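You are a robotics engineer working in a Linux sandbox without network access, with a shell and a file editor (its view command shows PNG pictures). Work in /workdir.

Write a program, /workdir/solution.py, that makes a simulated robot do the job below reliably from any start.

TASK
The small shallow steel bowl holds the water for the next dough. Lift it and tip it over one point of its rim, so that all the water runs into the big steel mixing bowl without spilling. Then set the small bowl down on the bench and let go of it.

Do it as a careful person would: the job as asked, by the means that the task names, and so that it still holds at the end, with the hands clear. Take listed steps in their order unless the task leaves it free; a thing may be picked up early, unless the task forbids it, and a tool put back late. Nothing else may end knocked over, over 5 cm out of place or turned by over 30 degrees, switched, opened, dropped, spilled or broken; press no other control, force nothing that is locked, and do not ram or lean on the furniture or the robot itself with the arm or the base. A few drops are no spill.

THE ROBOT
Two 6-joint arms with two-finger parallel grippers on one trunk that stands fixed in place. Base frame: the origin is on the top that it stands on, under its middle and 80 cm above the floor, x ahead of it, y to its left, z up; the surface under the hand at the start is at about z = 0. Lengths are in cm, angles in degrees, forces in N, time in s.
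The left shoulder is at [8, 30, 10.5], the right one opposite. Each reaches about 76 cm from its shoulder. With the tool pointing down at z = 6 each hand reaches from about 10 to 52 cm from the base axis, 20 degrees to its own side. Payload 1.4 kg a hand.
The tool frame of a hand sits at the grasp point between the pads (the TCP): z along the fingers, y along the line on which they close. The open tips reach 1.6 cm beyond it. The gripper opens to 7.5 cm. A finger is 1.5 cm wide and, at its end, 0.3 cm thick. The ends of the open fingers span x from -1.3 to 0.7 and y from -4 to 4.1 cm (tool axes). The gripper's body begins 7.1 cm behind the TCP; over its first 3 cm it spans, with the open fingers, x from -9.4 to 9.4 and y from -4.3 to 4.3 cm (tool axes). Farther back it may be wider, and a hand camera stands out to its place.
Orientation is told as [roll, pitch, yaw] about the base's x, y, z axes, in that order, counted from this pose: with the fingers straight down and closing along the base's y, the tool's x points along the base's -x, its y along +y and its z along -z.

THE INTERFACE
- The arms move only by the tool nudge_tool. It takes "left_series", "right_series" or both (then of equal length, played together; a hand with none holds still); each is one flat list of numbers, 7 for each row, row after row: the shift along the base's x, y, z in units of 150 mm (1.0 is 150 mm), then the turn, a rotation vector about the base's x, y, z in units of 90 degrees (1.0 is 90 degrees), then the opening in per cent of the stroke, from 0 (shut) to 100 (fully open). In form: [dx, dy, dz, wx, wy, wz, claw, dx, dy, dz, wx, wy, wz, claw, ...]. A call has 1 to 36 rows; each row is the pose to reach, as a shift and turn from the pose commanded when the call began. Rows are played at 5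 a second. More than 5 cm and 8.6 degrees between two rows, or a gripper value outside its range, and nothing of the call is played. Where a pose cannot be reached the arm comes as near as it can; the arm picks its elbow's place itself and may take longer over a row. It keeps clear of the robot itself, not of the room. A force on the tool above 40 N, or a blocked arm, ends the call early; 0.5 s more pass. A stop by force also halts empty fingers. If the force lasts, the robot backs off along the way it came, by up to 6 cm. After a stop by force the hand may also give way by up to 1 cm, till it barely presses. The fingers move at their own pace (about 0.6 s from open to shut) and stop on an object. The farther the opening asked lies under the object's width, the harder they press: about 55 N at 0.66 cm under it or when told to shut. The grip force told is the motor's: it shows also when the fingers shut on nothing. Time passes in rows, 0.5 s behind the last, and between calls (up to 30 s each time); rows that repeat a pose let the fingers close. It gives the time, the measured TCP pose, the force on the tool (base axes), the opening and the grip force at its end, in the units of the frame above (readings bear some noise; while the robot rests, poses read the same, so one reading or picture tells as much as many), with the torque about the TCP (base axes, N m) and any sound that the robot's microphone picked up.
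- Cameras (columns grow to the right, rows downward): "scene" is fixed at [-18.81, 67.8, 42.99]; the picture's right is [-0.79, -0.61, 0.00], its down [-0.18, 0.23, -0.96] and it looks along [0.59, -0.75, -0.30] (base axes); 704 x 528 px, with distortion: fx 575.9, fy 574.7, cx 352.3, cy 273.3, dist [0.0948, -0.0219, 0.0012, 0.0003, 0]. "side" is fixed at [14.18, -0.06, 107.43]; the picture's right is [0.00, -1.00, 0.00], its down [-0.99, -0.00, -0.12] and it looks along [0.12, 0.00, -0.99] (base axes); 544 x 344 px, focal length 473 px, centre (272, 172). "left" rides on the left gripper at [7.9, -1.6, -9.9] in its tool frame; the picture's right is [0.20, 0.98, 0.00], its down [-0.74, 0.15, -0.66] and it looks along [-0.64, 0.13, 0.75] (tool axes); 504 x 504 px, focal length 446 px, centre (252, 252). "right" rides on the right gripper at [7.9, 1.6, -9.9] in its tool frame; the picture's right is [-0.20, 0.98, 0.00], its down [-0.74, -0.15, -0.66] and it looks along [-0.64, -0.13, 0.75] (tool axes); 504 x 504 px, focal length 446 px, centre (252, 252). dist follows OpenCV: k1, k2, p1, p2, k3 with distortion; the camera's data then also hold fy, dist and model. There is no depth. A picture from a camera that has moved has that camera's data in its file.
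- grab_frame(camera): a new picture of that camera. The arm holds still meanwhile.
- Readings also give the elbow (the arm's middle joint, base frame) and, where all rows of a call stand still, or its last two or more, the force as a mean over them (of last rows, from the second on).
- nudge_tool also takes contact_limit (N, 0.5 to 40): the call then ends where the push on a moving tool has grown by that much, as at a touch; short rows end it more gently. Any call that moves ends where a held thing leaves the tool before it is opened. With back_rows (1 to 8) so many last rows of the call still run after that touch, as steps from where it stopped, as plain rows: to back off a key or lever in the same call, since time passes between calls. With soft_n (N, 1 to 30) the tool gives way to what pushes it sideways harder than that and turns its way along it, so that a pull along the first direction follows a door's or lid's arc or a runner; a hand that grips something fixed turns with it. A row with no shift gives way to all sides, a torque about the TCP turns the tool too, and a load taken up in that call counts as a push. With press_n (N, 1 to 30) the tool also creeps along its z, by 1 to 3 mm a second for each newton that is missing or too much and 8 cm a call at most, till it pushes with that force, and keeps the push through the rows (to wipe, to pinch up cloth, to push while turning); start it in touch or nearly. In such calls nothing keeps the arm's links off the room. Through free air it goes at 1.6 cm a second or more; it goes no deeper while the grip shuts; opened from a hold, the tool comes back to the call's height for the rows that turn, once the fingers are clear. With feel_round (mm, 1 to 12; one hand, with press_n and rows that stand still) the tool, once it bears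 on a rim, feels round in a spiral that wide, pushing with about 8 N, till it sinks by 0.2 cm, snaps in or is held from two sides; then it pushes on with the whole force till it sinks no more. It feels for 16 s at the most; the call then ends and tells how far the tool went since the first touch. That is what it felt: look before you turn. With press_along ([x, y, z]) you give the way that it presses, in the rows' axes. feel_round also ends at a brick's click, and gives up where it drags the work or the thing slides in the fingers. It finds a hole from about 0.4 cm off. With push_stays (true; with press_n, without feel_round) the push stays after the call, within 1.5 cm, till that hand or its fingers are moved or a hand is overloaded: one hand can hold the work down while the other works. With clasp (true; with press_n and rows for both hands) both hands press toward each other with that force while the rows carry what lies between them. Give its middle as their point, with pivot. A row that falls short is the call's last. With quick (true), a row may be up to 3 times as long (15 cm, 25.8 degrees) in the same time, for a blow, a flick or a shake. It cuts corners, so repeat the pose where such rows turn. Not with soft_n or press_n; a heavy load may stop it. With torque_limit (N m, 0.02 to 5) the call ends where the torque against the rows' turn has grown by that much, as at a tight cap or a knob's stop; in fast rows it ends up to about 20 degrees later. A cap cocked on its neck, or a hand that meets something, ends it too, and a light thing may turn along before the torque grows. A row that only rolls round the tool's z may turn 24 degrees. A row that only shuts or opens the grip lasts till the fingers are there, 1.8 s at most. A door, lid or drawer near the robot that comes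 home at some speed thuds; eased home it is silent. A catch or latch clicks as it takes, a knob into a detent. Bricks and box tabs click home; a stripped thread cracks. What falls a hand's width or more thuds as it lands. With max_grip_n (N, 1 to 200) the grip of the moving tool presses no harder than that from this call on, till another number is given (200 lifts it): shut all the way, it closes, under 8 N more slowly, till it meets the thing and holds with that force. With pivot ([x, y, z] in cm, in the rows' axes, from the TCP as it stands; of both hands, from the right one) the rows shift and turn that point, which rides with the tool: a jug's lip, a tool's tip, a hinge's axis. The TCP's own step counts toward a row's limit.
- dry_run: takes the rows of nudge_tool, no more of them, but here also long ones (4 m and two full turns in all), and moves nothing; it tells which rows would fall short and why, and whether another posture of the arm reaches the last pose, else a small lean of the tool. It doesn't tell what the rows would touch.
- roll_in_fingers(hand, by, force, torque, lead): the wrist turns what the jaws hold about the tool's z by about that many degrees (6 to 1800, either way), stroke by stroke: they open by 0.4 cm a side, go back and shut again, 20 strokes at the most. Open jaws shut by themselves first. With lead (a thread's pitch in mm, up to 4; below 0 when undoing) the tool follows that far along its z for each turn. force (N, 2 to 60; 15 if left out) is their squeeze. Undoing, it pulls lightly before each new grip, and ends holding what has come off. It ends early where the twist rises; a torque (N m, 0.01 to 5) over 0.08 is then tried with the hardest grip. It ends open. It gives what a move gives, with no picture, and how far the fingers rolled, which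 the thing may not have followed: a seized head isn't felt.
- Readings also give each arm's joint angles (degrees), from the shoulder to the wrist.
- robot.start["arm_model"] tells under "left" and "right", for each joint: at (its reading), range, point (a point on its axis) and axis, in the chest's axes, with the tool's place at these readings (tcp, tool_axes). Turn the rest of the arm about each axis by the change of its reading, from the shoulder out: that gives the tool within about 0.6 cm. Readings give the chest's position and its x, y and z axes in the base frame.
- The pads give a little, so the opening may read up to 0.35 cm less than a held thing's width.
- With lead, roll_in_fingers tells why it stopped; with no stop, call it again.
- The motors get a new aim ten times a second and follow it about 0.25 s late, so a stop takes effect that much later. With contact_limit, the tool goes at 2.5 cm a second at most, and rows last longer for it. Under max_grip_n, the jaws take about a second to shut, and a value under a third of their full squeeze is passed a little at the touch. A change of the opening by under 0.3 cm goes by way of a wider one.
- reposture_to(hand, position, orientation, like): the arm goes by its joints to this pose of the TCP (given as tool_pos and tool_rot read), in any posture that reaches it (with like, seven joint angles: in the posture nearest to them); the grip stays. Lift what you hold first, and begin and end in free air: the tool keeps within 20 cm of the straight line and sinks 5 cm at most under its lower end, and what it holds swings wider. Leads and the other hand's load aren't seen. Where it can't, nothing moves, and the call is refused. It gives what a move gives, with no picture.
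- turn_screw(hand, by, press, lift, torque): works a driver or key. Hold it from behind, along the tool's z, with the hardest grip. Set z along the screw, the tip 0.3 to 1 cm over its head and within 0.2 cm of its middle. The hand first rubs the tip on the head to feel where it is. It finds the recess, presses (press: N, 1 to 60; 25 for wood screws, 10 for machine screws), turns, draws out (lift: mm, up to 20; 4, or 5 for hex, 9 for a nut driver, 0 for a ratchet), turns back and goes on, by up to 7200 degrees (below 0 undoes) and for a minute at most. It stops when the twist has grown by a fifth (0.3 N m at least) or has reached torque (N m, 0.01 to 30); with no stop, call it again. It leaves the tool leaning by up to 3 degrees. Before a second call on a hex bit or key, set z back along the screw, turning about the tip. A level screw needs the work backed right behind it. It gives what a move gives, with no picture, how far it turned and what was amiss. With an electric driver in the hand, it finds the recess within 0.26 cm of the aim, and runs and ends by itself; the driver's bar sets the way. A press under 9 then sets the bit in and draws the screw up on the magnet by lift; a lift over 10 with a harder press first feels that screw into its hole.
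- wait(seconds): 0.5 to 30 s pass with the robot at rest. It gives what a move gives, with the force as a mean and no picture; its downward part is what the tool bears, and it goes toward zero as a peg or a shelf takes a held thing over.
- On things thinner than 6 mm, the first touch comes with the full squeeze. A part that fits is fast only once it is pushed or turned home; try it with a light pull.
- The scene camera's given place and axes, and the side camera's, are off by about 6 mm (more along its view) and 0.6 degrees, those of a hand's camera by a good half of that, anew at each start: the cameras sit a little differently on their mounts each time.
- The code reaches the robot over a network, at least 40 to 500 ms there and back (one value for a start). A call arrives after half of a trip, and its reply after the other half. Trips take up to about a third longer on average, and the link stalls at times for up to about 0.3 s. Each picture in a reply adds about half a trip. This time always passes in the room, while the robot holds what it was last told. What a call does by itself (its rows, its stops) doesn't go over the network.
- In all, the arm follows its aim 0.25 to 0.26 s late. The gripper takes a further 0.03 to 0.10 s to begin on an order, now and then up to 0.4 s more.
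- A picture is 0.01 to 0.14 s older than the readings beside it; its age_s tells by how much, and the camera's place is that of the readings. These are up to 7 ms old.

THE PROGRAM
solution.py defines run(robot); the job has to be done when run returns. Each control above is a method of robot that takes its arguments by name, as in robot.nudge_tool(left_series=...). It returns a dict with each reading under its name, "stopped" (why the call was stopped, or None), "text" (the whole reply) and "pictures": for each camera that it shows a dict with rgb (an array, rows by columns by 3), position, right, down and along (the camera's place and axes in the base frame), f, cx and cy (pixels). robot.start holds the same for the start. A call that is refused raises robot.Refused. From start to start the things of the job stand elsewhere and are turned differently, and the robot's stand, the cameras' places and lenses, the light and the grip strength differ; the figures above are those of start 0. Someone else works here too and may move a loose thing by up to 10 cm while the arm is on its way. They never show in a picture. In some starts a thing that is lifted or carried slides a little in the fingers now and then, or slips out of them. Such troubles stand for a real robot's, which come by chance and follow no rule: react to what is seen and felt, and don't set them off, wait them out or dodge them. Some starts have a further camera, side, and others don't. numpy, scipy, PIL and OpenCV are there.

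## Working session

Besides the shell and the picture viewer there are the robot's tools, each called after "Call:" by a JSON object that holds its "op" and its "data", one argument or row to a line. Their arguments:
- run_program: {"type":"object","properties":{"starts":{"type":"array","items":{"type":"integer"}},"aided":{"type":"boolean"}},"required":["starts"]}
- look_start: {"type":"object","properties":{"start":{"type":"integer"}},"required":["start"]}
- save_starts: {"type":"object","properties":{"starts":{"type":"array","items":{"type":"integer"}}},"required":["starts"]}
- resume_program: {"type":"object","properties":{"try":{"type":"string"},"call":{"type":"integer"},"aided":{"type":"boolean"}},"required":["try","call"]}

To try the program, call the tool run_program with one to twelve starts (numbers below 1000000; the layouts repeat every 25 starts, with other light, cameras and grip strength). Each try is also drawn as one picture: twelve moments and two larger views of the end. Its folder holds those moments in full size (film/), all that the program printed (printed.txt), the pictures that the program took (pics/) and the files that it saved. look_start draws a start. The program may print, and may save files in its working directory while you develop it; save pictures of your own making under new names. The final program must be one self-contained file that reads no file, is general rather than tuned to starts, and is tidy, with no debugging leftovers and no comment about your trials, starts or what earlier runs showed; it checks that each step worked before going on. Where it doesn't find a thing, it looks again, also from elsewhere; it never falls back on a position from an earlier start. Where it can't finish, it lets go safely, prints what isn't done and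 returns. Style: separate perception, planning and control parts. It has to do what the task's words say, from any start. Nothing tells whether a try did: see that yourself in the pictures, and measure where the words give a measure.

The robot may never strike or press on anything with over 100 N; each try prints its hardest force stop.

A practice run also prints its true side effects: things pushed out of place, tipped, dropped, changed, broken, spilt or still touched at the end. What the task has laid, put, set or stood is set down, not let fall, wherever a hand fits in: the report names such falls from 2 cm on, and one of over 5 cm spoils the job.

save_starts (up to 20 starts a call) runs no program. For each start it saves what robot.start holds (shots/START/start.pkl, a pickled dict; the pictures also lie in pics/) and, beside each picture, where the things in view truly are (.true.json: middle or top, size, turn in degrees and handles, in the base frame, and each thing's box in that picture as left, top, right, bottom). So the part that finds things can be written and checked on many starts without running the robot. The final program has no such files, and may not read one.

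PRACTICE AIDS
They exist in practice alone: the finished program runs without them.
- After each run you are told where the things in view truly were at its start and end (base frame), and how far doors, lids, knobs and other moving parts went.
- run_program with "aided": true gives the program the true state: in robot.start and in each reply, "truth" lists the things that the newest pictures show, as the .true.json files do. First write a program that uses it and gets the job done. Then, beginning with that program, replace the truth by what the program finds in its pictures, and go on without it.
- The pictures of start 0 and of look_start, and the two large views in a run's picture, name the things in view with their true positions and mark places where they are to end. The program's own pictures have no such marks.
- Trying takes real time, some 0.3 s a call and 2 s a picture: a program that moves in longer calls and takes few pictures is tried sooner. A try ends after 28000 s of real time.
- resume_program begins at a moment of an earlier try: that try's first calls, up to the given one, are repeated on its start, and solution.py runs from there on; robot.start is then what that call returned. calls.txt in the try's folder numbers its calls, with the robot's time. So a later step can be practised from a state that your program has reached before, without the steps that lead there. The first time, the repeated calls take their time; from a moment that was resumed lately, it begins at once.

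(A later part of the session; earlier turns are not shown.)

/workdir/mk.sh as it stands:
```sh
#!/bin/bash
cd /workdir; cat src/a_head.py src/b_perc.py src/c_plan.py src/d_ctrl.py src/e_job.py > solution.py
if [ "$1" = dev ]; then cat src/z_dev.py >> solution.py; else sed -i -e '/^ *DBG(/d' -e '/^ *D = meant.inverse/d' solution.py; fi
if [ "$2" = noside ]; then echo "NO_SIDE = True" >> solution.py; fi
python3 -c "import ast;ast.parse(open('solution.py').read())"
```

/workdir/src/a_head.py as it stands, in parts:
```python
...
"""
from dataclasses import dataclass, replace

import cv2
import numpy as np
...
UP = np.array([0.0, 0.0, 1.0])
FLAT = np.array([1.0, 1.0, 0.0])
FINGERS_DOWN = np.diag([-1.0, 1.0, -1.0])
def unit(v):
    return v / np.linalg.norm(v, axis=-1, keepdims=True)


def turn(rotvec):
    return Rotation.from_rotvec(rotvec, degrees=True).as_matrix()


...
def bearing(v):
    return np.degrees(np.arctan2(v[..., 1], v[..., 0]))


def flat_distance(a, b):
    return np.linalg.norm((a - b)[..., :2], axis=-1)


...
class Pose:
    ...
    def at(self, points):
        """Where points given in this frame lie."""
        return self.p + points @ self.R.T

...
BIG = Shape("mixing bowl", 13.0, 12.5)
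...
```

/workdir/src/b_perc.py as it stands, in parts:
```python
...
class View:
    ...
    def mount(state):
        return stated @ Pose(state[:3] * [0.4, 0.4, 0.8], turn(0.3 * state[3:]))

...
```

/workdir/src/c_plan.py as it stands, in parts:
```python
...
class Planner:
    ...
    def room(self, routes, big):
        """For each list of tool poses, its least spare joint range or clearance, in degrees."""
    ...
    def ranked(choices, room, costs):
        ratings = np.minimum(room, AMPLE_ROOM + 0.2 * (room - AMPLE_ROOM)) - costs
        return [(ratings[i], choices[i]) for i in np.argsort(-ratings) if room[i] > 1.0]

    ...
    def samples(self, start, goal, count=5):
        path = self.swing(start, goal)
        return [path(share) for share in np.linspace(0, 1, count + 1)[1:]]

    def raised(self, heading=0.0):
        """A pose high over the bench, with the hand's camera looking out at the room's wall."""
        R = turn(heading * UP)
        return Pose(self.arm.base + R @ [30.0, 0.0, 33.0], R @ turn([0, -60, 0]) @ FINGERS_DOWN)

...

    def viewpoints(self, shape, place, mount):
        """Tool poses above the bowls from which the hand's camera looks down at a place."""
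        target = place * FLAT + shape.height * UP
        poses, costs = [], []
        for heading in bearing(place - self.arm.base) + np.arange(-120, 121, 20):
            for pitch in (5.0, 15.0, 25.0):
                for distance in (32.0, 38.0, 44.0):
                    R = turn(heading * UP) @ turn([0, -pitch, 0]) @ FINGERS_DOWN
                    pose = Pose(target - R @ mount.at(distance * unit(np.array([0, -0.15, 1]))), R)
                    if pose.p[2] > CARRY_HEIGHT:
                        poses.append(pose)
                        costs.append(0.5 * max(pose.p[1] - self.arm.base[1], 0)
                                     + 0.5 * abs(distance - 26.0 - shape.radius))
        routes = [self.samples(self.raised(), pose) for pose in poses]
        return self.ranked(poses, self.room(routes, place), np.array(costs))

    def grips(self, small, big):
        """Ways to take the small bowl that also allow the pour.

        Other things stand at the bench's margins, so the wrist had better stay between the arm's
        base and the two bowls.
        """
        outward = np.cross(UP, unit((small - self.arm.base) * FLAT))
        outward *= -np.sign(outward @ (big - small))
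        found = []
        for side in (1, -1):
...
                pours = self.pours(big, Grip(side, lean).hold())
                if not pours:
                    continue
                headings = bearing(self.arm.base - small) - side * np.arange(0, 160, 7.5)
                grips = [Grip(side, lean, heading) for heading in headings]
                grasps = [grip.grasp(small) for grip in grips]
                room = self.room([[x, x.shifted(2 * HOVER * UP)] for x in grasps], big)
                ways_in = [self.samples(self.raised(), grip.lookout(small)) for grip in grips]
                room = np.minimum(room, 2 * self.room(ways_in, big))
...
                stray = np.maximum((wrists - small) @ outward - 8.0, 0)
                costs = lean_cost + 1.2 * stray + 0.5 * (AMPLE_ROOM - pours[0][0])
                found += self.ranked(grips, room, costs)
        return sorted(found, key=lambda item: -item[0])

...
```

```bash
cd /workdir && python3 - <<'E'
s=open('/workdir/src/c_plan.py').read()
old=s[s.index('    def viewpoints(self'):s.index('    def grips(self')]
new='''    def viewpoints(self, shape, place, mount):
        """Tool poses over the bowls' height from which the hand's camera looks down at a place."""
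        target, away = place * FLAT + shape.height * UP, bearing(place - self.arm.base)
        sight = unit(np.array([0.0, -0.15, 1.0]))  # passes in front of the fingertips
        poses, costs = [], []
        for heading, roll, pitch, distance in product(range(-90, 91, 15), range(-45, 46, 15),
                                                      (-10, 5, 20, 35), (28, 34, 40)):
            R = turn((away + heading) * UP) @ turn([0, -pitch, 0]) @ turn([roll, 0, 0])
            pose = Pose(target - R @ FINGERS_DOWN @ mount.at(distance * sight), R @ FINGERS_DOWN)
            if pose.p[2] > BIG.height + 5.0 and flat_distance(pose.p, self.arm.base) > 15.0:
                poses.append(pose)
                costs.append(max(pose.p[1] - self.arm.base[1], 0) + flat_distance(pose.p, target) / 2
                             + abs(distance - 26.0 - shape.radius))
        best = self.ranked(poses, self.room([[pose] for pose in poses], place), np.array(costs))[:30]
        routes = [self.samples(self.raised(), pose) for _, pose in best]
        return [x for x, room in zip(best, self.room(routes, place) if best else []) if room > 3.0]

'''
s=s.replace(old,new)
open('/workdir/src/c_plan.py','w').write(s)
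s=open('/workdir/src/a_head.py').read()
s=s.replace("from dataclasses import dataclass, replace\n","from dataclasses import dataclass, replace\nfrom itertools import product\n")
open('/workdir/src/a_head.py','w').write(s)
E
python3 t6.py n 0 | cut -c1-20,125-220; ./mk.sh dev
```

```text
 0 r 20 R 48 gap 33 ] [30.4 28.3 30.2] 1.5s  4 [18. 21. 18.] 19.3 12 [21.  2. 23.] 21.8
 1 r 32 R 33 gap 36 ] [20.3 16.4 18.3] 1.5s 15 [32. 30. 18.] 16.5  8 [ 9.  9. 26.] 30.2
 2 r 18 R 52 gap 35 ] [35.3 27.5 28.8] 1.5s -2 [16. 16. 19.] 18.2 13 [25.  4. 20.] 18.0
 3 r 25 R 43 gap 36 ] [21.  20.1 26.7] 1.5s 14 [25. 25. 18.] 15.7 11 [17.  2. 29.] 22.7
 4 r 29 R 52 gap 41 ] [14.1  6.5 14.1] 1.6s 15 [29. 21. 18.] 11.8 13 [24.  3. 20.] 18.1
 5 r 29 R 42 gap 35 ] [21.4 23.4 30.5] 1.8s 15 [29. 25. 18.] 18.6 11 [14.  6. 23.] 25.6
 6 r 23 R 39 gap 28 ] [30.3 14.9 14.7] 1.5s 11 [21. 19. 18.] 18.6 10 [13.  5. 29.] 23.6
 7 r 16 R 42 gap 32 ] [27.8 28.  29. ] 1.4s none 11 [11.  5. 23.] 23.7
 8 r 26 R 42 gap 26 ] [19.4 10.9 16.6] 1.4s 15 [25. 22. 18.] 16.7 11 [19.  5. 26.] 22.5
 9 r 18 R 41 gap 35 ] [24.  25.5 29.8] 1.4s -3 [23. 31. 19.] 20.6 11 [20.  6. 26.] 27.6
10 r 16 R 37 gap 38 ] [18.1 25.3 30. ] 1.5s none 10 [ 9.  6. 26.] 29.7
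11 r 20 R 49 gap 41 ] [22.8 20.5 24.4] 1.4s  0 [24. 27. 19.] 13.7 13 [28. 10. 20.] 20.9
12 r 32 R 36 gap 41 ] [14.9 13.9 24.1] 1.4s 15 [33. 29. 18.] 20.1 10 [ 8.  7. 26.] 30.1
13 r 31 R 42 gap 35 ] [19.5 17.8 18.3] 1.4s 15 [31. 26. 18.] 13.3 11 [15.  7. 23.] 23.1
14 r 25 R 47 gap 33 ] [22.3 20.8 28.8] 1.4s 14 [23. 20. 18.] 15.8 12 [24.  9. 20.] 17.1
15 r 27 R 49 gap 31 ] [30.5 24.8 30.5] 1.4s 15 [23. 16. 18.] 19.5 13 [23.  5. 20.] 21.6
17 r 29 R 40 gap 29 ] [25.7 20.1 21.4] 1.4s 15 [29. 24. 18.] 23.3 11 [17.  5. 26.] 28.2
18 r 16 R 40 gap 31 ] [32.  36.8 38. ] 1.4s none 10 [14.  5. 29.] 28.7
19 r 21 R 36 gap 42 ] [21.8 19.2 23.6] 1.5s  3 [22. 35. 18.] 20.0 10 [12.  7. 26.] 29.3
20 r 21 R 41 gap 26 ] [20.2 17.2 20.3] 1.5s  6 [19. 21. 18.] 22.7 11 [17.  4. 26.] 25.1
21 r 18 R 43 gap 37 ] [23.5 18.8 21.9] 1.5s -2 [22. 24. 19.] 11.9 11 [14.  2. 29.] 20.0
22 r 29 R 39 gap 36 ] [21.8 25.7 31.4] 1.4s 15 [30. 29. 18.] 21.4 10 [14.  6. 26.] 28.7
23 r 32 R 38 gap 44 ] [16.7 22.4 24. ] 1.5s 13 [32. 30. 23.] 21.2 10 [11.  9. 23.] 29.5
24 r 22 R 43 gap 28 ] [12.7 10.9 15.6] 1.6s  9 [21. 21. 18.] 15.9 11 [19.  3. 26.] 18.2
```

```bash
cd /workdir && ls && cat mk.sh && cat src/a_head.py src/b_perc.py
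```

```text
ex1.py
ex2.py
fb.py
lib.py
mk.sh
mont.py
pics
runs
shots
solution.py
src
src_v1
start0
summ.py
t1.py
t2.py
t3.py
t4.py
t5.py
t6.py
t6p.py
t7.py
t8.py
tf.py
th.py
th2.py
tp.py
v
#!/bin/bash
cd /workdir; cat src/a_head.py src/b_perc.py src/c_plan.py src/d_ctrl.py src/e_job.py > solution.py
if [ "$1" = dev ]; then cat src/z_dev.py >> solution.py; else sed -i -e '/^ *DBG(/d' -e '/^ *D = meant.inverse/d' solution.py; fi
if [ "$2" = noside ]; then echo "NO_SIDE = True" >> solution.py; fi
python3 -c "import ast;ast.parse(open('solution.py').read())"
"""Pour the water from the small steel bowl into the mixing bowl, then set the small bowl down.

The left hand pinches the small bowl's wall, carries it level over the mixing bowl, tips it about
one point of its rim and puts it back. Lengths are in cm and angles in degrees, in the base frame.
"""
from dataclasses import dataclass, replace
from itertools import product

import cv2
import numpy as np
from scipy.ndimage import map_coordinates, maximum_filter
from scipy.spatial.transform import Rotation

# ------------------------------------------------------------------------------------------------
# Geometry
# ------------------------------------------------------------------------------------------------

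UP = np.array([0.0, 0.0, 1.0])
FLAT = np.array([1.0, 1.0, 0.0])
FINGERS_DOWN = np.diag([-1.0, 1.0, -1.0])


def unit(v):
    return v / np.linalg.norm(v, axis=-1, keepdims=True)


def turn(rotvec):
    return Rotation.from_rotvec(rotvec, degrees=True).as_matrix()


def rotvec_of(matrix):
    return Rotation.from_matrix(matrix).as_rotvec(degrees=True)


def turn_onto(a, b):
    """The shortest turn that takes the unit vector a to b."""
    axis = np.cross(a, b)
    sine = np.linalg.norm(axis)
    return turn(axis / max(sine, 1e-9) * np.degrees(np.arctan2(sine, a @ b)))


def angle_between(a, b):
    return np.degrees(np.arccos(np.clip(a @ b, -1, 1)))


def bearing(v):
    return np.degrees(np.arctan2(v[..., 1], v[..., 0]))


def flat_distance(a, b):
    return np.linalg.norm((a - b)[..., :2], axis=-1)


@dataclass(frozen=True)
class Pose:
    p: np.ndarray
    R: np.ndarray

    def __matmul__(self, other):
        return Pose(self.at(other.p), self.R @ other.R)

    def at(self, points):
        """Where points given in this frame lie."""
        return self.p + points @ self.R.T

    def inverse(self):
        return Pose(-self.R.T @ self.p, self.R.T)

    def shifted(self, by):
        return Pose(self.p + by, self.R)

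    def toward(self, other, share):
        return Pose(self.p + share * (other.p - self.p),
                    turn(share * rotvec_of(other.R @ self.R.T)) @ self.R)

    def gap_to(self, other):
        """The distance and the angle to another pose."""
        return np.linalg.norm(other.p - self.p), np.linalg.norm(rotvec_of(other.R @ self.R.T))


def tool_pose(reply, hand):
    angles = Rotation.from_euler("xyz", reply[hand + "_tool_rot"], degrees=True)
    return Pose(np.array(reply[hand + "_tool_pos"], float), angles.as_matrix() @ FINGERS_DOWN)


@dataclass(frozen=True)
class Shape:
    """A round bowl: the outer radius of its rim, and the rim's height over its foot."""
    name: str
    radius: float
    height: float


SMALL = Shape("small bowl", 5.5, 4.1)
BIG = Shape("mixing bowl", 13.0, 12.5)

# The small bowl's frame lies at its rim's centre, with z along its axis and x toward the fingers.
WALL = turn([0, 19.0, 0])  # the axes of its flared wall there: outward, along the rim, up the wall
PINCH = np.array([SMALL.radius - 0.2, 0, 0]) - 0.8 * WALL[:, 2]  # the middle of the pinched patch


# ------------------------------------------------------------------------------------------------
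# Perception: bowls are found by fitting their rim, a circle of known size, to the picture's edges
# ------------------------------------------------------------------------------------------------

RING = turn(np.outer(np.arange(0, 360, 3), UP))[:, :, 0]

# A finger as its hand's camera sees it (tool frame, y from the pad on): along the pad's far edge,
# across the tip and down the finger's back.
FINGER_OUTLINE = np.array([(-3.05, 0.09, -1.0), (-0.46, -0.04, 1.73), (0.78, -0.05, 1.6),
                           (0.78, 0.22, 1.6), (0.65, 0.74, -0.84), (0.53, 2.38, -4.5)])


@dataclass(frozen=True)
class Rim:
    """A rim's centre and axis. Its support is the share of its length that lay on edges."""
    centre: np.ndarray
    axis: np.ndarray
    support: float = 0.0


class View:
    """One picture, its camera and its brightness gradient."""

    def __init__(self, picture):
        self.camera = picture
        axes = np.array([picture["right"], picture["down"], picture["along"]], float)
        self.pose = Pose(np.asarray(picture["position"], float), axes.T)
        grey = cv2.GaussianBlur(np.asarray(picture["rgb"], np.float32).mean(axis=2), (0, 0), 0.9)
        self.gx = cv2.Sobel(grey, cv2.CV_32F, 1, 0, scale=1 / 8)
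        self.gy = cv2.Sobel(grey, cv2.CV_32F, 0, 1, scale=1 / 8)
        self.faint = max(1.5, 3 * float(np.median(np.hypot(self.gx, self.gy))))

    def project(self, points):
        cam = self.camera
        local = (points - self.pose.p) @ self.pose.R
        depth = np.maximum(local[..., 2], 0.1)
        x, y = np.clip(local[..., 0] / depth, -2, 2), np.clip(local[..., 1] / depth, -2, 2)
        if cam.get("dist") is not None:
            k1, k2, p1, p2, k3 = cam["dist"][:5]
            r2 = np.minimum(x * x + y * y, 1.0)
            gain = 1 + r2 * (k1 + r2 * (k2 + r2 * k3))
            x, y = (x * gain + 2 * p1 * x * y + p2 * (r2 + 2 * x * x),
                    y * gain + p1 * (r2 + 2 * y * y) + 2 * p2 * x * y)
        return np.stack([cam["f"] * x + cam["cx"], cam.get("fy", cam["f"]) * y + cam["cy"]], -1)

    def pixels(self, length, places):
        """How long a length looks at the middle of these places."""
        middle = np.reshape(places, (-1, 3)).mean(axis=0)
        return length * self.camera["f"] / np.linalg.norm(middle - self.pose.p)

    def sample(self, image, pixels):
        return map_coordinates(image, [pixels[..., 1] - 0.5, pixels[..., 0] - 0.5], order=1)

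    def edge_strength(self, pixels, normals):
        """How steeply the picture darkens along the normals, where its edge runs across them."""
        gx, gy = self.sample(self.gx, pixels), self.sample(self.gy, pixels)
        across = -(gx * normals[..., 0] + gy * normals[..., 1])
        return across * (across / (np.hypot(gx, gy) + 1e-6)) ** 8 / self.faint


def outward_normals(outline):
    tangent = np.roll(outline, -1, axis=-2) - np.roll(outline, 1, axis=-2)
    normals = np.stack([tangent[..., 1], -tangent[..., 0]], -1)
    area = (normals * outline).sum(axis=(-1, -2), keepdims=True)
    return normals * np.sign(area) / (np.linalg.norm(normals, axis=-1, keepdims=True) + 1e-9)


def fit_outline(view, outline, size, reaches, darkening, brightening):
    """Pull a closed outline onto the edges within so many pixels of it, reach after reach.

    outline(state) gives its pixels; the state counts in standard deviations from the guess. Edges
    weigh by whether the picture darkens or brightens outward. Gives the state and the support.
    """
    state = np.zeros(size)
    for reach in reaches:
        pixels = outline(state)
        normals = outward_normals(pixels)
        steps = np.linspace(-reach, reach, min(8 * reach, 48) + 1)
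        probes = pixels[:, None] + steps[:, None] * normals[:, None]
        strength = view.edge_strength(probes, normals[:, None])
        strength = np.maximum(darkening * strength, -brightening * strength)
        best = np.argmax(strength * np.exp(-0.5 * (steps / reach) ** 2), axis=1)
        index = np.arange(len(best))
        edges = probes[index, best]
        seen = (strength[index, best] > 1) & (best > 0) & (best < len(steps) - 1)
        slopes = np.stack([((outline(state + 0.01 * d) - pixels) * normals).sum(1) / 0.01
                           for d in np.eye(size)], 1)
        for width in np.maximum(0.6, reach * np.array([0.5, 0.3, 0.2, 0.15])):
            miss = ((edges - outline(state)) * normals).sum(1)
            weight = seen / (1 + (miss / width) ** 2) ** 2 / (2 * width) ** 2
            state = state + np.linalg.solve(slopes.T @ (slopes * weight[:, None]) + np.eye(size),
                                            slopes.T @ (weight * miss) - state)
    miss = ((edges - outline(state)) * normals).sum(1)
    return state, np.mean(seen & (np.abs(miss) < 1.0))


def fit_rim(view, shape, guess, place_sd, tilt_sd, reaches, backlit=False):
    """The rim near a guess that is trusted to place_sd (cm along x, y, z) and tilt_sd (degrees).

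    A rim is brighter than what lies outside it, unless it is backlit by a wall.
    """
    frame = turn_onto(UP, guess.axis)
    ring = shape.radius * RING @ frame.T
    scale = np.r_[np.broadcast_to(place_sd, 3), tilt_sd, tilt_sd]

    def lean(state):
        return turn(frame[:, :2] @ (state * scale)[3:])

    def outline(state):
        return view.project(guess.centre + (state * scale)[:3] + ring @ lean(state).T)

    state, support = fit_outline(view, outline, 5, reaches, 1.0, 0.6 * backlit)
    return Rim(guess.centre + (state * scale)[:3], lean(state) @ guess.axis, support)


def fit_mount(view, tool, gap):
    """A hand camera's true pose in the tool frame and its support, by the fingers that it sees."""
    corners = FINGER_OUTLINE + [0, gap / 2, 0]
    finger = np.vstack([np.linspace(a, b, count, endpoint=False)
                        for a, b, count in zip(corners, corners[1:], (16, 5, 3, 10, 16))])
    fingers = np.vstack([finger[::-1] * [1, -1, 1], finger])
    stated = tool.inverse() @ view.pose

    def mount(state):
        return stated @ Pose(state[:3] * [0.4, 0.4, 0.8], turn(0.3 * state[3:]))

    def outline(state):
        return view.project((view.pose @ mount(state).inverse()).at(fingers))

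    state, support = fit_outline(view, outline, 6, (48, 32, 20, 12, 6, 3, 2), 0.0, 1.0)
    return mount(state), support


def best_outlines(view, outlines, slack, count):
    """Indices of the outlines (a grid of them) that lie best on edges, give or take slack pixels."""
    normals = outward_normals(outlines)
    sectors = 12
    sector = np.round(np.arctan2(normals[..., 1], normals[..., 0]) * sectors / (2 * np.pi))
    steepness = np.hypot(view.gx, view.gy) + 1e-6
    score = np.zeros(sector.shape)
    for k in range(sectors):
        angle = 2 * np.pi * k / sectors
        facing = np.maximum(-(view.gx * np.cos(angle) + view.gy * np.sin(angle)) / steepness, 0)
        edges = (facing ** 8 * np.minimum(steepness / (4 * view.faint), 1)).astype(np.float32)
        edges = cv2.dilate(edges, np.ones((2 * int(slack) + 1,) * 2, np.uint8))
        chosen = sector % sectors == k
        score[chosen] = view.sample(cv2.GaussianBlur(edges, (0, 0), slack / 2), outlines[chosen])
    score = score.mean(axis=-1)
    peaks = np.argwhere((score == maximum_filter(score, 3)) & (score > 0.1))
    return sorted(map(tuple, peaks), key=lambda index: -score[index])[:count]


def find_standing(view, shape, low, high, step, tilt_sd, allowed=lambda centre: True):
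    """The best-supported rim of a bowl that stands on the bench within a box, or None."""
    x, y = np.meshgrid(np.arange(low[0], high[0], step), np.arange(low[1], high[1], step))
    places = np.stack([x, y, np.full_like(x, shape.height)], -1)
    outlines = view.project(places[..., None, :] + shape.radius * RING[::3])
    best = None
    for index in best_outlines(view, outlines, max(1.0, view.pixels(step / 2, places)), 10):
        reach = int(max(5, view.pixels(1.5 * step, places[index])))
        reaches = (reach, max(4, 2 * reach // 3), max(3, reach // 3), 3, 2)
        rim = fit_rim(view, shape, Rim(places[index], UP), (3.0, 3.0, 1.0), tilt_sd, reaches)
        plausible = (abs(rim.centre[2] - shape.height) < 4.0
                     and angle_between(rim.axis, UP) < 4 * tilt_sd and allowed(rim.centre))
        if plausible and (best is None or rim.support > best.support):
            best = rim
    return best


def find_held(view, meant):
    """The pinched small bowl's pose and its support, given the pose that it was meant to have.

    Between the pads it can slide down and pivot; it can only sag, swivel or shift a little.
    """
    def slid(down, pivot, sag, swivel=0.0, shift=0.0):
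        R = turn(WALL @ [pivot, sag, swivel])
        return meant @ Pose(PINCH - R @ PINCH + WALL @ [shift, 0, -down], R)

    def pixels(bowl):
        seen_from_above = (view.pose.p - bowl.p) @ bowl.R[:, 2] > 0.5
        return view.project(bowl.at(SMALL.radius * RING)) if seen_from_above else 0 * RING[:, :2]

    grid = np.stack(np.meshgrid(np.arange(-0.6, 1.7, 0.15), np.arange(-25, 26, 2.5),
                                (-3.0, 0.0, 3.0)), -1)
    outlines = np.array([pixels(slid(*slip))[::2] for slip in grid.reshape(-1, 3)])
    best, best_support = meant, 0.0
    for index in best_outlines(view, outlines.reshape(*grid.shape[:3], -1, 2), 4.0, 8):
        def bowl(state):
            return slid(*np.r_[grid[index], 0, 0] + state * [0.3, 4.0, 2.0, 3.0, 0.1])

        state, support = fit_outline(view, lambda x: pixels(bowl(x)), 5, (12, 7, 4, 2), 1.0, 0.6)
        if support > best_support:
            best, best_support = bowl(state), support
    return best, best_support


BENCH = (np.array([5.0, -45.0]), np.array([60.0, 62.0]))  # where the bowls are looked for


class Eyes:
    """Takes pictures and finds the bowls in them. What is not seen well enough comes as None."""

    def __init__(self, robot, hand):
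        self.robot, self.hand = robot, hand
        self.fixed = [name for name in ("side", "scene") if name in robot.start["pictures"]]
        self.mount = None

    def view(self, camera):
        return View(self.robot.grab_frame(camera=camera)["pictures"][camera])

    def hand_view(self):
        view = self.view(self.hand.name)
        view.pose = self.hand.pose @ self.mount
        return view

    def calibrate(self):
        """Learn where the hand's camera sits. The fingers need something bright behind them."""
        mount, support = fit_mount(self.view(self.hand.name), self.hand.read_pose, self.hand.gap)
        DBG("mount", mount.p, support)
        if support >= 0.7:
            self.mount = mount

    def survey(self, shape, allowed):
        """A standing bowl's centre in the fixed cameras, and by how much it may be off."""
        for camera in self.fixed:
            view = self.view(camera)
            rim = find_standing(view, shape, *BENCH, 0.8, 0.7, allowed)
            DBG("survey", camera, shape.name, rim)
            if rim and rim.support >= (0.65 if shape is SMALL else 0.5):
                return rim.centre, 1.3 / unit(view.pose.p - rim.centre)[2]
        return None, np.inf

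    def standing(self, shape, place, span, allowed=lambda centre: True):
        """A standing bowl's rim in the hand's camera, within span of a place."""
        step = min(0.2 + span / 30, 0.8)
        rim = find_standing(self.hand_view(), shape, place - span, place + span, step, 3.0, allowed)
        DBG("standing", shape.name, rim)
        return rim if rim and rim.support >= 0.5 else None

    def still_there(self, centre):
        """The small bowl's rim from close by, where only part of it is in the picture."""
        rim = fit_rim(self.hand_view(), SMALL, Rim(centre, UP), 0.4, 1.5, (24, 14, 7, 3, 2), True)
        DBG("near", rim, rim.centre - centre)
        return rim if rim.support >= 0.36 and np.linalg.norm(rim.centre - centre) < 1.2 else None

    def held(self, meant):
        bowl, support = find_held(self.hand_view(), meant)
        D = meant.inverse() @ bowl
        DBG("held", support, "shift", WALL.T @ (D.at(PINCH) - PINCH), "rot", WALL.T @ rotvec_of(D.R))
        return bowl if support >= 0.3 else None
```

```bash
cd /workdir && cat src/c_plan.py src/d_ctrl.py
```

```text
# ------------------------------------------------------------------------------------------------
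# Planning: poses are built round the small bowl and rated by joint range and clearance
# ------------------------------------------------------------------------------------------------

PAD = np.array([0.0, 0.0, 0.6])  # the middle of the pads' pinching part, in the tool frame
HOVER = 3.5  # of the hand over its gripping place, before and after gripping
CARRY_HEIGHT = BIG.height + SMALL.height + 4.0  # of the small bowl's rim
POUR_HEIGHT = BIG.height + 2.0  # of the lip, once the bowl is steep
FULL_TILT = 100.0

# Balls that cover the hand (x, y, z in the tool frame, and radius): the camera, its stalk, the
# fingertips, the fingers' roots and the motors.
HAND_BALLS = np.array([
    (8.7, -1.6, -10.7, 2.0), (4.0, -0.8, -11.5, 1.0), (0.0, 0.0, -1.0, 2.0),
    (0.0, 4.0, -7.5, 1.5), (0.0, -4.0, -7.5, 1.5), (-8.0, 3.5, -7.5, 1.5), (-8.0, -3.5, -7.5, 1.5),
    (-4.4, 0.0, -11.0, 4.0), (-4.4, 0.0, -17.0, 3.5), (-9.0, 0.0, -20.0, 4.0)])
LINK_RADIUS = 4.0
MAST = (np.zeros(3), np.array([-5.0, 0.0, 40.0]))
DEGREES_PER_CM = 6.0  # a cm of clearance counts as much as this much spare joint range
AMPLE_ROOM = 22.0


class Kinematics:
    """One arm's joints, from the model that the robot gives. Works on many poses at once."""

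    def __init__(self, start, hand):
        model = start["arm_model"][hand]
        used = np.linalg.norm(model["axis"], axis=1) > 0.5
        chest = Pose(np.array(start["chest position"]), np.array(start["chest axes"]).T)
        self.axes = unit(np.array(model["axis"])[used]) @ chest.R.T
        self.points = np.array(model["point"])[used] @ chest.R.T + chest.p
        self.rest = np.array(model["at"])[used]
        self.low, self.high = np.array(model["range"])[used].T
        self.tool = tool_pose(start, hand)
        self.base = self.points[0] * FLAT

    def forward(self, joints):
        """The tool's positions and axes, and each joint's point and axis."""
        R, p = np.tile(np.eye(3), (len(joints), 1, 1)), np.zeros((len(joints), 3))
        points, axes = [], []
        for axis, point, angle in zip(self.axes, self.points, (joints - self.rest).T):
            points.append(R @ point + p)
            axes.append(R @ axis)
            R = R @ turn(np.outer(angle, axis))
            p = points[-1] - R @ point
        return R @ self.tool.p + p, R @ self.tool.R, np.stack(points, 1), np.stack(axes, 1)

    def solve(self, poses):
        """Joint angles for the poses, and the range left to the nearest stop (< 0: no reach)."""
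        goal_p, goal_R = np.array([x.p for x in poses]), np.array([x.R for x in poses])
        swing = bearing(goal_p - self.base) - bearing(self.tool.p - self.base)
        joints = np.tile(self.rest, (len(poses), 1))
        joints[:, 0] += swing * self.axes[0, 2]
        joints[:, 1:4] = 0.0, 110.0, 30.0
        for _ in range(25):
            p, R, points, axes = self.forward(joints)
            twist = np.radians(rotvec_of(goal_R @ R.transpose(0, 2, 1)))
            miss = np.hstack([goal_p - p, 20 * twist])
            slopes = np.concatenate([np.cross(axes, p[:, None] - points), 20 * axes], axis=2)
            step = np.degrees(np.linalg.solve(slopes @ slopes.transpose(0, 2, 1) + np.eye(6),
                                              slopes @ miss[..., None])[..., 0])
            step /= np.maximum(1, np.abs(step).max(axis=1, keepdims=True) / 25)
            joints = np.clip(joints + step, self.low, self.high)
        spare = np.minimum(joints - self.low, self.high - joints).min(axis=1)
        miss = np.linalg.norm(miss, axis=1)
        return joints, np.where(miss < 0.1, spare, -5 - miss)


def segment_distance(points, a, b):
    share = np.clip(((points - a) * (b - a)).sum(-1) / ((b - a) ** 2).sum(-1), 0, 1)
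    return np.linalg.norm(points - a - share[..., None] * (b - a), axis=-1)


def big_bowl_distance(points, big):
    outside = flat_distance(points, big) - BIG.radius
    return np.hypot(np.maximum(outside, 0), np.maximum(points[..., 2] - BIG.height, 0))


def level_frame(centre, heading):
    """The frame of a level small bowl: at its rim's centre, with x toward the fingers."""
    return Pose(np.asarray(centre, float), turn(heading * UP))


@dataclass(frozen=True)
class Grip:
    """A pinch on the small bowl's wall, the wrist leaning along the rim toward its camera."""
    side: int  # 1 with the bowl on the hand's right, -1 on its left
    lean: float
    heading: float = 0.0

    def hold(self):
        """The tool in the bowl's frame."""
        axes = WALL @ turn(-90 * self.side * UP) @ FINGERS_DOWN @ turn([0, -self.lean, 0])
        return Pose(PINCH - axes @ PAD, axes)

    def grasp(self, centre, back=0.0):
        """The tool at the standing bowl's wall, or so far back up along the wall."""
        return level_frame(centre, self.heading) @ self.hold().shifted(back * WALL[:, 2])

    def lookout(self, centre):
        """A tool pose on the way to the grip, from which the hand's camera sees the whole bowl."""
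        upright = replace(self, lean=15.0).hold().shifted([-2.0, self.side, 7.0])
        return level_frame(centre, self.heading) @ upright


@dataclass(frozen=True)
class Pour:
    """Tipping about one point of the rim, the lip, while the bowl swivels to spare the wrist."""
    spot: np.ndarray
    heading: float
    swivel: float
    lip_side: float  # how far round the rim the lip lies from the point opposite the fingers

    def bowl(self, tilt):
        lip = self.spot + UP * np.interp(tilt, [0, 60], [CARRY_HEIGHT, POUR_HEIGHT])
        heading = self.heading + self.lip_side + self.swivel * tilt / FULL_TILT
        tipped = Pose(lip, turn(heading * UP) @ turn([0, -tilt, 0]))
        return tipped @ Pose(np.array([SMALL.radius, 0, 0]), turn(-self.lip_side * UP))


class Planner:
    """Each choice comes as a list of (rating, choice) within reach, the best first."""

    def __init__(self, kinematics):
        self.arm = kinematics

    def room(self, routes, big):
        """For each list of tool poses, its least spare joint range or clearance, in degrees."""
        joints, spare = self.arm.solve([pose for route in routes for pose in route])
        p, R, points, _ = self.arm.forward(joints)
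        hand = p[:, None] + HAND_BALLS[:, :3] @ R.transpose(0, 2, 1)
        shoulder, elbow, wrist = (points[:, i:i + 1] for i in (1, 2, 3))
        own = np.minimum(segment_distance(hand, shoulder, elbow) + 1.0,
                         segment_distance(hand, self.arm.base, shoulder))
        own = (own - HAND_BALLS[:, 3] - LINK_RADIUS).min(axis=1)
        balls = np.hstack([hand, elbow + np.linspace(0, 1, 5)[:, None] * (wrist - elbow)])
        others = np.minimum.reduce([big_bowl_distance(balls, big), balls[..., 2] + 2.0,
                                    segment_distance(balls, *MAST) - LINK_RADIUS])
        others = (others - np.r_[HAND_BALLS[:, 3], [LINK_RADIUS] * 5]).min(axis=1)
        room = np.minimum(spare, DEGREES_PER_CM * np.minimum(own, others))
        return room.reshape(len(routes), -1).min(axis=1)

    @staticmethod
    def ranked(choices, room, costs):
        ratings = np.minimum(room, AMPLE_ROOM + 0.2 * (room - AMPLE_ROOM)) - costs
        return [(ratings[i], choices[i]) for i in np.argsort(-ratings) if room[i] > 1.0]

    def swing(self, start, goal):
        """A path between two poses that bends round the arm's base, as a function of its share."""
        base = self.arm.base
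        angle = (bearing(goal.p - base) - bearing(start.p - base) + 180) % 360 - 180

        def about_base(degrees):
            R = turn(degrees * UP)
            return Pose(base - R @ base, R)

        unswung = about_base(-angle) @ goal
        return lambda share: about_base(share * angle) @ start.toward(unswung, share)

    def samples(self, start, goal, count=5):
        path = self.swing(start, goal)
        return [path(share) for share in np.linspace(0, 1, count + 1)[1:]]

    def raised(self, heading=0.0):
        """A pose high over the bench, with the hand's camera looking out at the room's wall."""
        R = turn(heading * UP)
        return Pose(self.arm.base + R @ [30.0, 0.0, 33.0], R @ turn([0, -60, 0]) @ FINGERS_DOWN)

    def search_places(self, shape):
        """Places that together cover the bench within the arm's reach."""
        headings = (0, -35, 30, -70) if shape is SMALL else (-55, -80, -30, 0)
        return [self.arm.base + 25.0 * (1 + shape.radius / 20) * turn(h * UP)[:, 0] for h in headings]

    def viewpoints(self, shape, place, mount):
        """Tool poses over the bowls' height from which the hand's camera looks down at a place."""
        target, away = place * FLAT + shape.height * UP, bearing(place - self.arm.base)
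        sight = unit(np.array([0.0, -0.15, 1.0]))  # passes in front of the fingertips
        poses, costs = [], []
        for heading, roll, pitch, distance in product(range(-90, 91, 15), range(-45, 46, 15),
                                                      (-10, 5, 20, 35), (28, 34, 40)):
            R = turn((away + heading) * UP) @ turn([0, -pitch, 0]) @ turn([roll, 0, 0])
            pose = Pose(target - R @ FINGERS_DOWN @ mount.at(distance * sight), R @ FINGERS_DOWN)
            if pose.p[2] > BIG.height + 5.0 and flat_distance(pose.p, self.arm.base) > 15.0:
                poses.append(pose)
                costs.append(max(pose.p[1] - self.arm.base[1], 0) + flat_distance(pose.p, target) / 2
                             + abs(distance - 26.0 - shape.radius))
        best = self.ranked(poses, self.room([[pose] for pose in poses], place), np.array(costs))[:30]
        routes = [self.samples(self.raised(), pose) for _, pose in best]
        return [x for x, room in zip(best, self.room(routes, place) if best else []) if room > 3.0]

    def grips(self, small, big):
        """Ways to take the small bowl that also allow the pour.

        Other things stand at the bench's margins, so the wrist had better stay between the arm's
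        base and the two bowls.
        """
        outward = np.cross(UP, unit((small - self.arm.base) * FLAT))
        outward *= -np.sign(outward @ (big - small))
        found = []
        for side in (1, -1):
            for lean, lean_cost in ((30.0, 0.0), (36.0, 3.0), (24.0, 3.0)):
                pours = self.pours(big, Grip(side, lean).hold())
                if not pours:
                    continue
                headings = bearing(self.arm.base - small) - side * np.arange(0, 160, 7.5)
                grips = [Grip(side, lean, heading) for heading in headings]
                grasps = [grip.grasp(small) for grip in grips]
                room = self.room([[x, x.shifted(2 * HOVER * UP)] for x in grasps], big)
                ways_in = [self.samples(self.raised(), grip.lookout(small)) for grip in grips]
                room = np.minimum(room, 2 * self.room(ways_in, big))
                wrists = np.array([x.at(HAND_BALLS[-2, :3]) for x in grasps])
                stray = np.maximum((wrists - small) @ outward - 8.0, 0)
                costs = lean_cost + 1.2 * stray + 0.5 * (AMPLE_ROOM - pours[0][0])
                found += self.ranked(grips, room, costs)
        return sorted(found, key=lambda item: -item[0])

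    def pours(self, big, hold):
        """Ways to pour, with the lip a little past the middle: water also drips from the foot."""
        side = np.sign(hold.R[0, 1])
        away = unit((big - self.arm.base) * FLAT)
        pours, costs = [], []
        for short in (0.0, 2.0, 4.0):
            for heading in bearing(away) + side * np.arange(75, 181, 15):
                for swivel in -side * np.array([30.0, 60.0, 90.0]):
                    for lip_side in -side * np.array([0.0, 20.0]):
                        outflow = -turn((heading + lip_side + swivel / 3) * UP)[:, 0]
                        spot = big * FLAT + 1.5 * outflow - short * away
                        pours.append(Pour(spot, heading, swivel, lip_side))
                        costs.append(2.5 * short + abs(swivel) / 60)
        tilts = (0, 20, 45, 72, FULL_TILT)
        room = self.room([[pour.bowl(tilt) @ hold for tilt in tilts] for pour in pours], big)
        return self.ranked(pours, room, np.array(costs))

    def stopovers(self, low, high, hold, big):
        """Places for the held bowl at carrying height, between its poses low and high."""
        base, side = self.arm.base, np.sign(hold.R[0, 1])
        stops, routes, costs = [], [], []
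        for reach in (22.0, 26.0, 30.0, 34.0):
            for shift in (-15.0, 0.0, 15.0):
                away = bearing(low.p - base) + shift
                centre = base + reach * turn(away * UP)[:, 0] + CARRY_HEIGHT * UP
                for heading in (90.0, 110.0, 130.0, 150.0):
                    stop = level_frame(centre, away + side * heading)
                    stops.append(stop)
                    routes.append(self.samples(low, stop) + self.samples(stop, high))
                    costs.append(0.5 * flat_distance(centre, low.p))
        room = self.room([[bowl @ hold for bowl in route] for route in routes], big)
        centres = np.array([[bowl.p for bowl in route[:5]] for route in routes])
        gaps = big_bowl_distance(centres - 2.0 * UP, big).min(axis=1) - SMALL.radius
        return self.ranked(stops, np.minimum(room, DEGREES_PER_CM * gaps), np.array(costs))


# ------------------------------------------------------------------------------------------------
# Control: smooth moves from rest to rest
# ------------------------------------------------------------------------------------------------

ROWS_PER_SECOND = 5
MOST_ROWS = 36
ROW_SHIFT, ROW_TURN = 4.5, 8.0  # the most that one row may move
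NARROW = 40.0  # opening, per cent, with which one finger fits into the small bowl
EMPTY_GAP = 0.08  # shut fingers that read less hold nothing

# Openings, row by row. Shutting drags the bowl into line with the pads; a jerk would slop it over.
SHUTTING = [*np.linspace(NARROW, 14, 11), *np.linspace(13, 0, 20), 0.0]


class Trouble(Exception):
    """A step did not work."""


class Hand:
    def __init__(self, robot, name):
        self.robot, self.name = robot, name
        self.reading = robot.start
        self.opening = 100.0
        self.skew = np.eye(3)  # the tool's true axes in those that are read

    @property
    def read_pose(self):
        return tool_pose(self.reading, self.name)

    @property
    def pose(self):
        return self.read_pose @ Pose(np.zeros(3), self.skew)

    @property
    def gap(self):
        return self.reading[self.name + "_finger_gap"]

    @property
    def pinching(self):
        return self.opening == 0 and self.gap > EMPTY_GAP

    def true_up(self, rim):
        """Correct the hand's axes by a rim that is known to be level; gives that rim's centre."""
        now, R = self.pose, turn_onto(rim.axis, UP)
        self.skew = self.skew @ now.R.T @ R @ now.R
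        return now.p + R @ (rim.centre - now.p)

    def rows(self, poses, openings=None):
        """Rows from the measured pose on, so that the joints' sag does not add up."""
        now = self.pose
        rows = [[*(x.p - now.p) / 15, *rotvec_of(x.R @ now.R.T) / 90, opening]
                for x, opening in zip(poses, openings or [self.opening] * len(poses))]
        return {self.name + "_series": np.ravel(rows).tolist()}

    def reaches(self, poses):
        return "every row is in reach" in self.robot.dry_run(**self.rows(poses))["text"]

    def play(self, poses, openings=None, **limits):
        self.reading = self.robot.nudge_tool(**self.rows(poses, openings), **limits)
        if self.reading["stopped"]:
            raise Trouble(f"the {self.name} arm was stopped ({self.reading['stopped']})")

    def follow(self, path, speed, turn_rate, **limits):
        """Run along path(0..1) at these mean rates (cm/s, degrees/s), easing in and out."""
        probes = [path(share) for share in np.linspace(0, 1, 21)]
        length, angle = np.sum([a.gap_to(b) for a, b in zip(probes, probes[1:])], axis=0)
        fewest = 1.3 * np.pi / 2 * max(length / ROW_SHIFT, angle / ROW_TURN)
        if fewest > MOST_ROWS:
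            self.follow(lambda share: path(share / 2), speed, turn_rate, **limits)
            self.follow(lambda share: path(0.5 + share / 2), speed, turn_rate, **limits)
            return
        wanted = ROWS_PER_SECOND * max(length / speed, angle / turn_rate)
        count = int(np.clip(np.ceil(max(wanted, fewest)), 3, MOST_ROWS))
        shares = (1 - np.cos(np.linspace(0, np.pi, count + 1)[1:])) / 2
        offset = probes[0].inverse() @ self.pose
        self.play([(path(s) @ offset).toward(path(s), s) for s in shares], **limits)
        distance, angle = self.pose.gap_to(probes[-1])
        if distance > 2.0 or angle > 6.0:
            raise Trouble(f"the {self.name} arm fell short by {distance:.1f} cm, {angle:.0f} deg")

    def move_to(self, goal, speed=10.0, turn_rate=25.0, **limits):
        start = self.pose
        self.follow(lambda share: start.toward(goal, share), speed, turn_rate, **limits)

    def work_fingers(self, openings):
        self.opening = openings[-1]
        self.play([self.pose] * len(openings), openings)

    def wait(self, seconds):
        self.reading = self.robot.wait(seconds=seconds)
```

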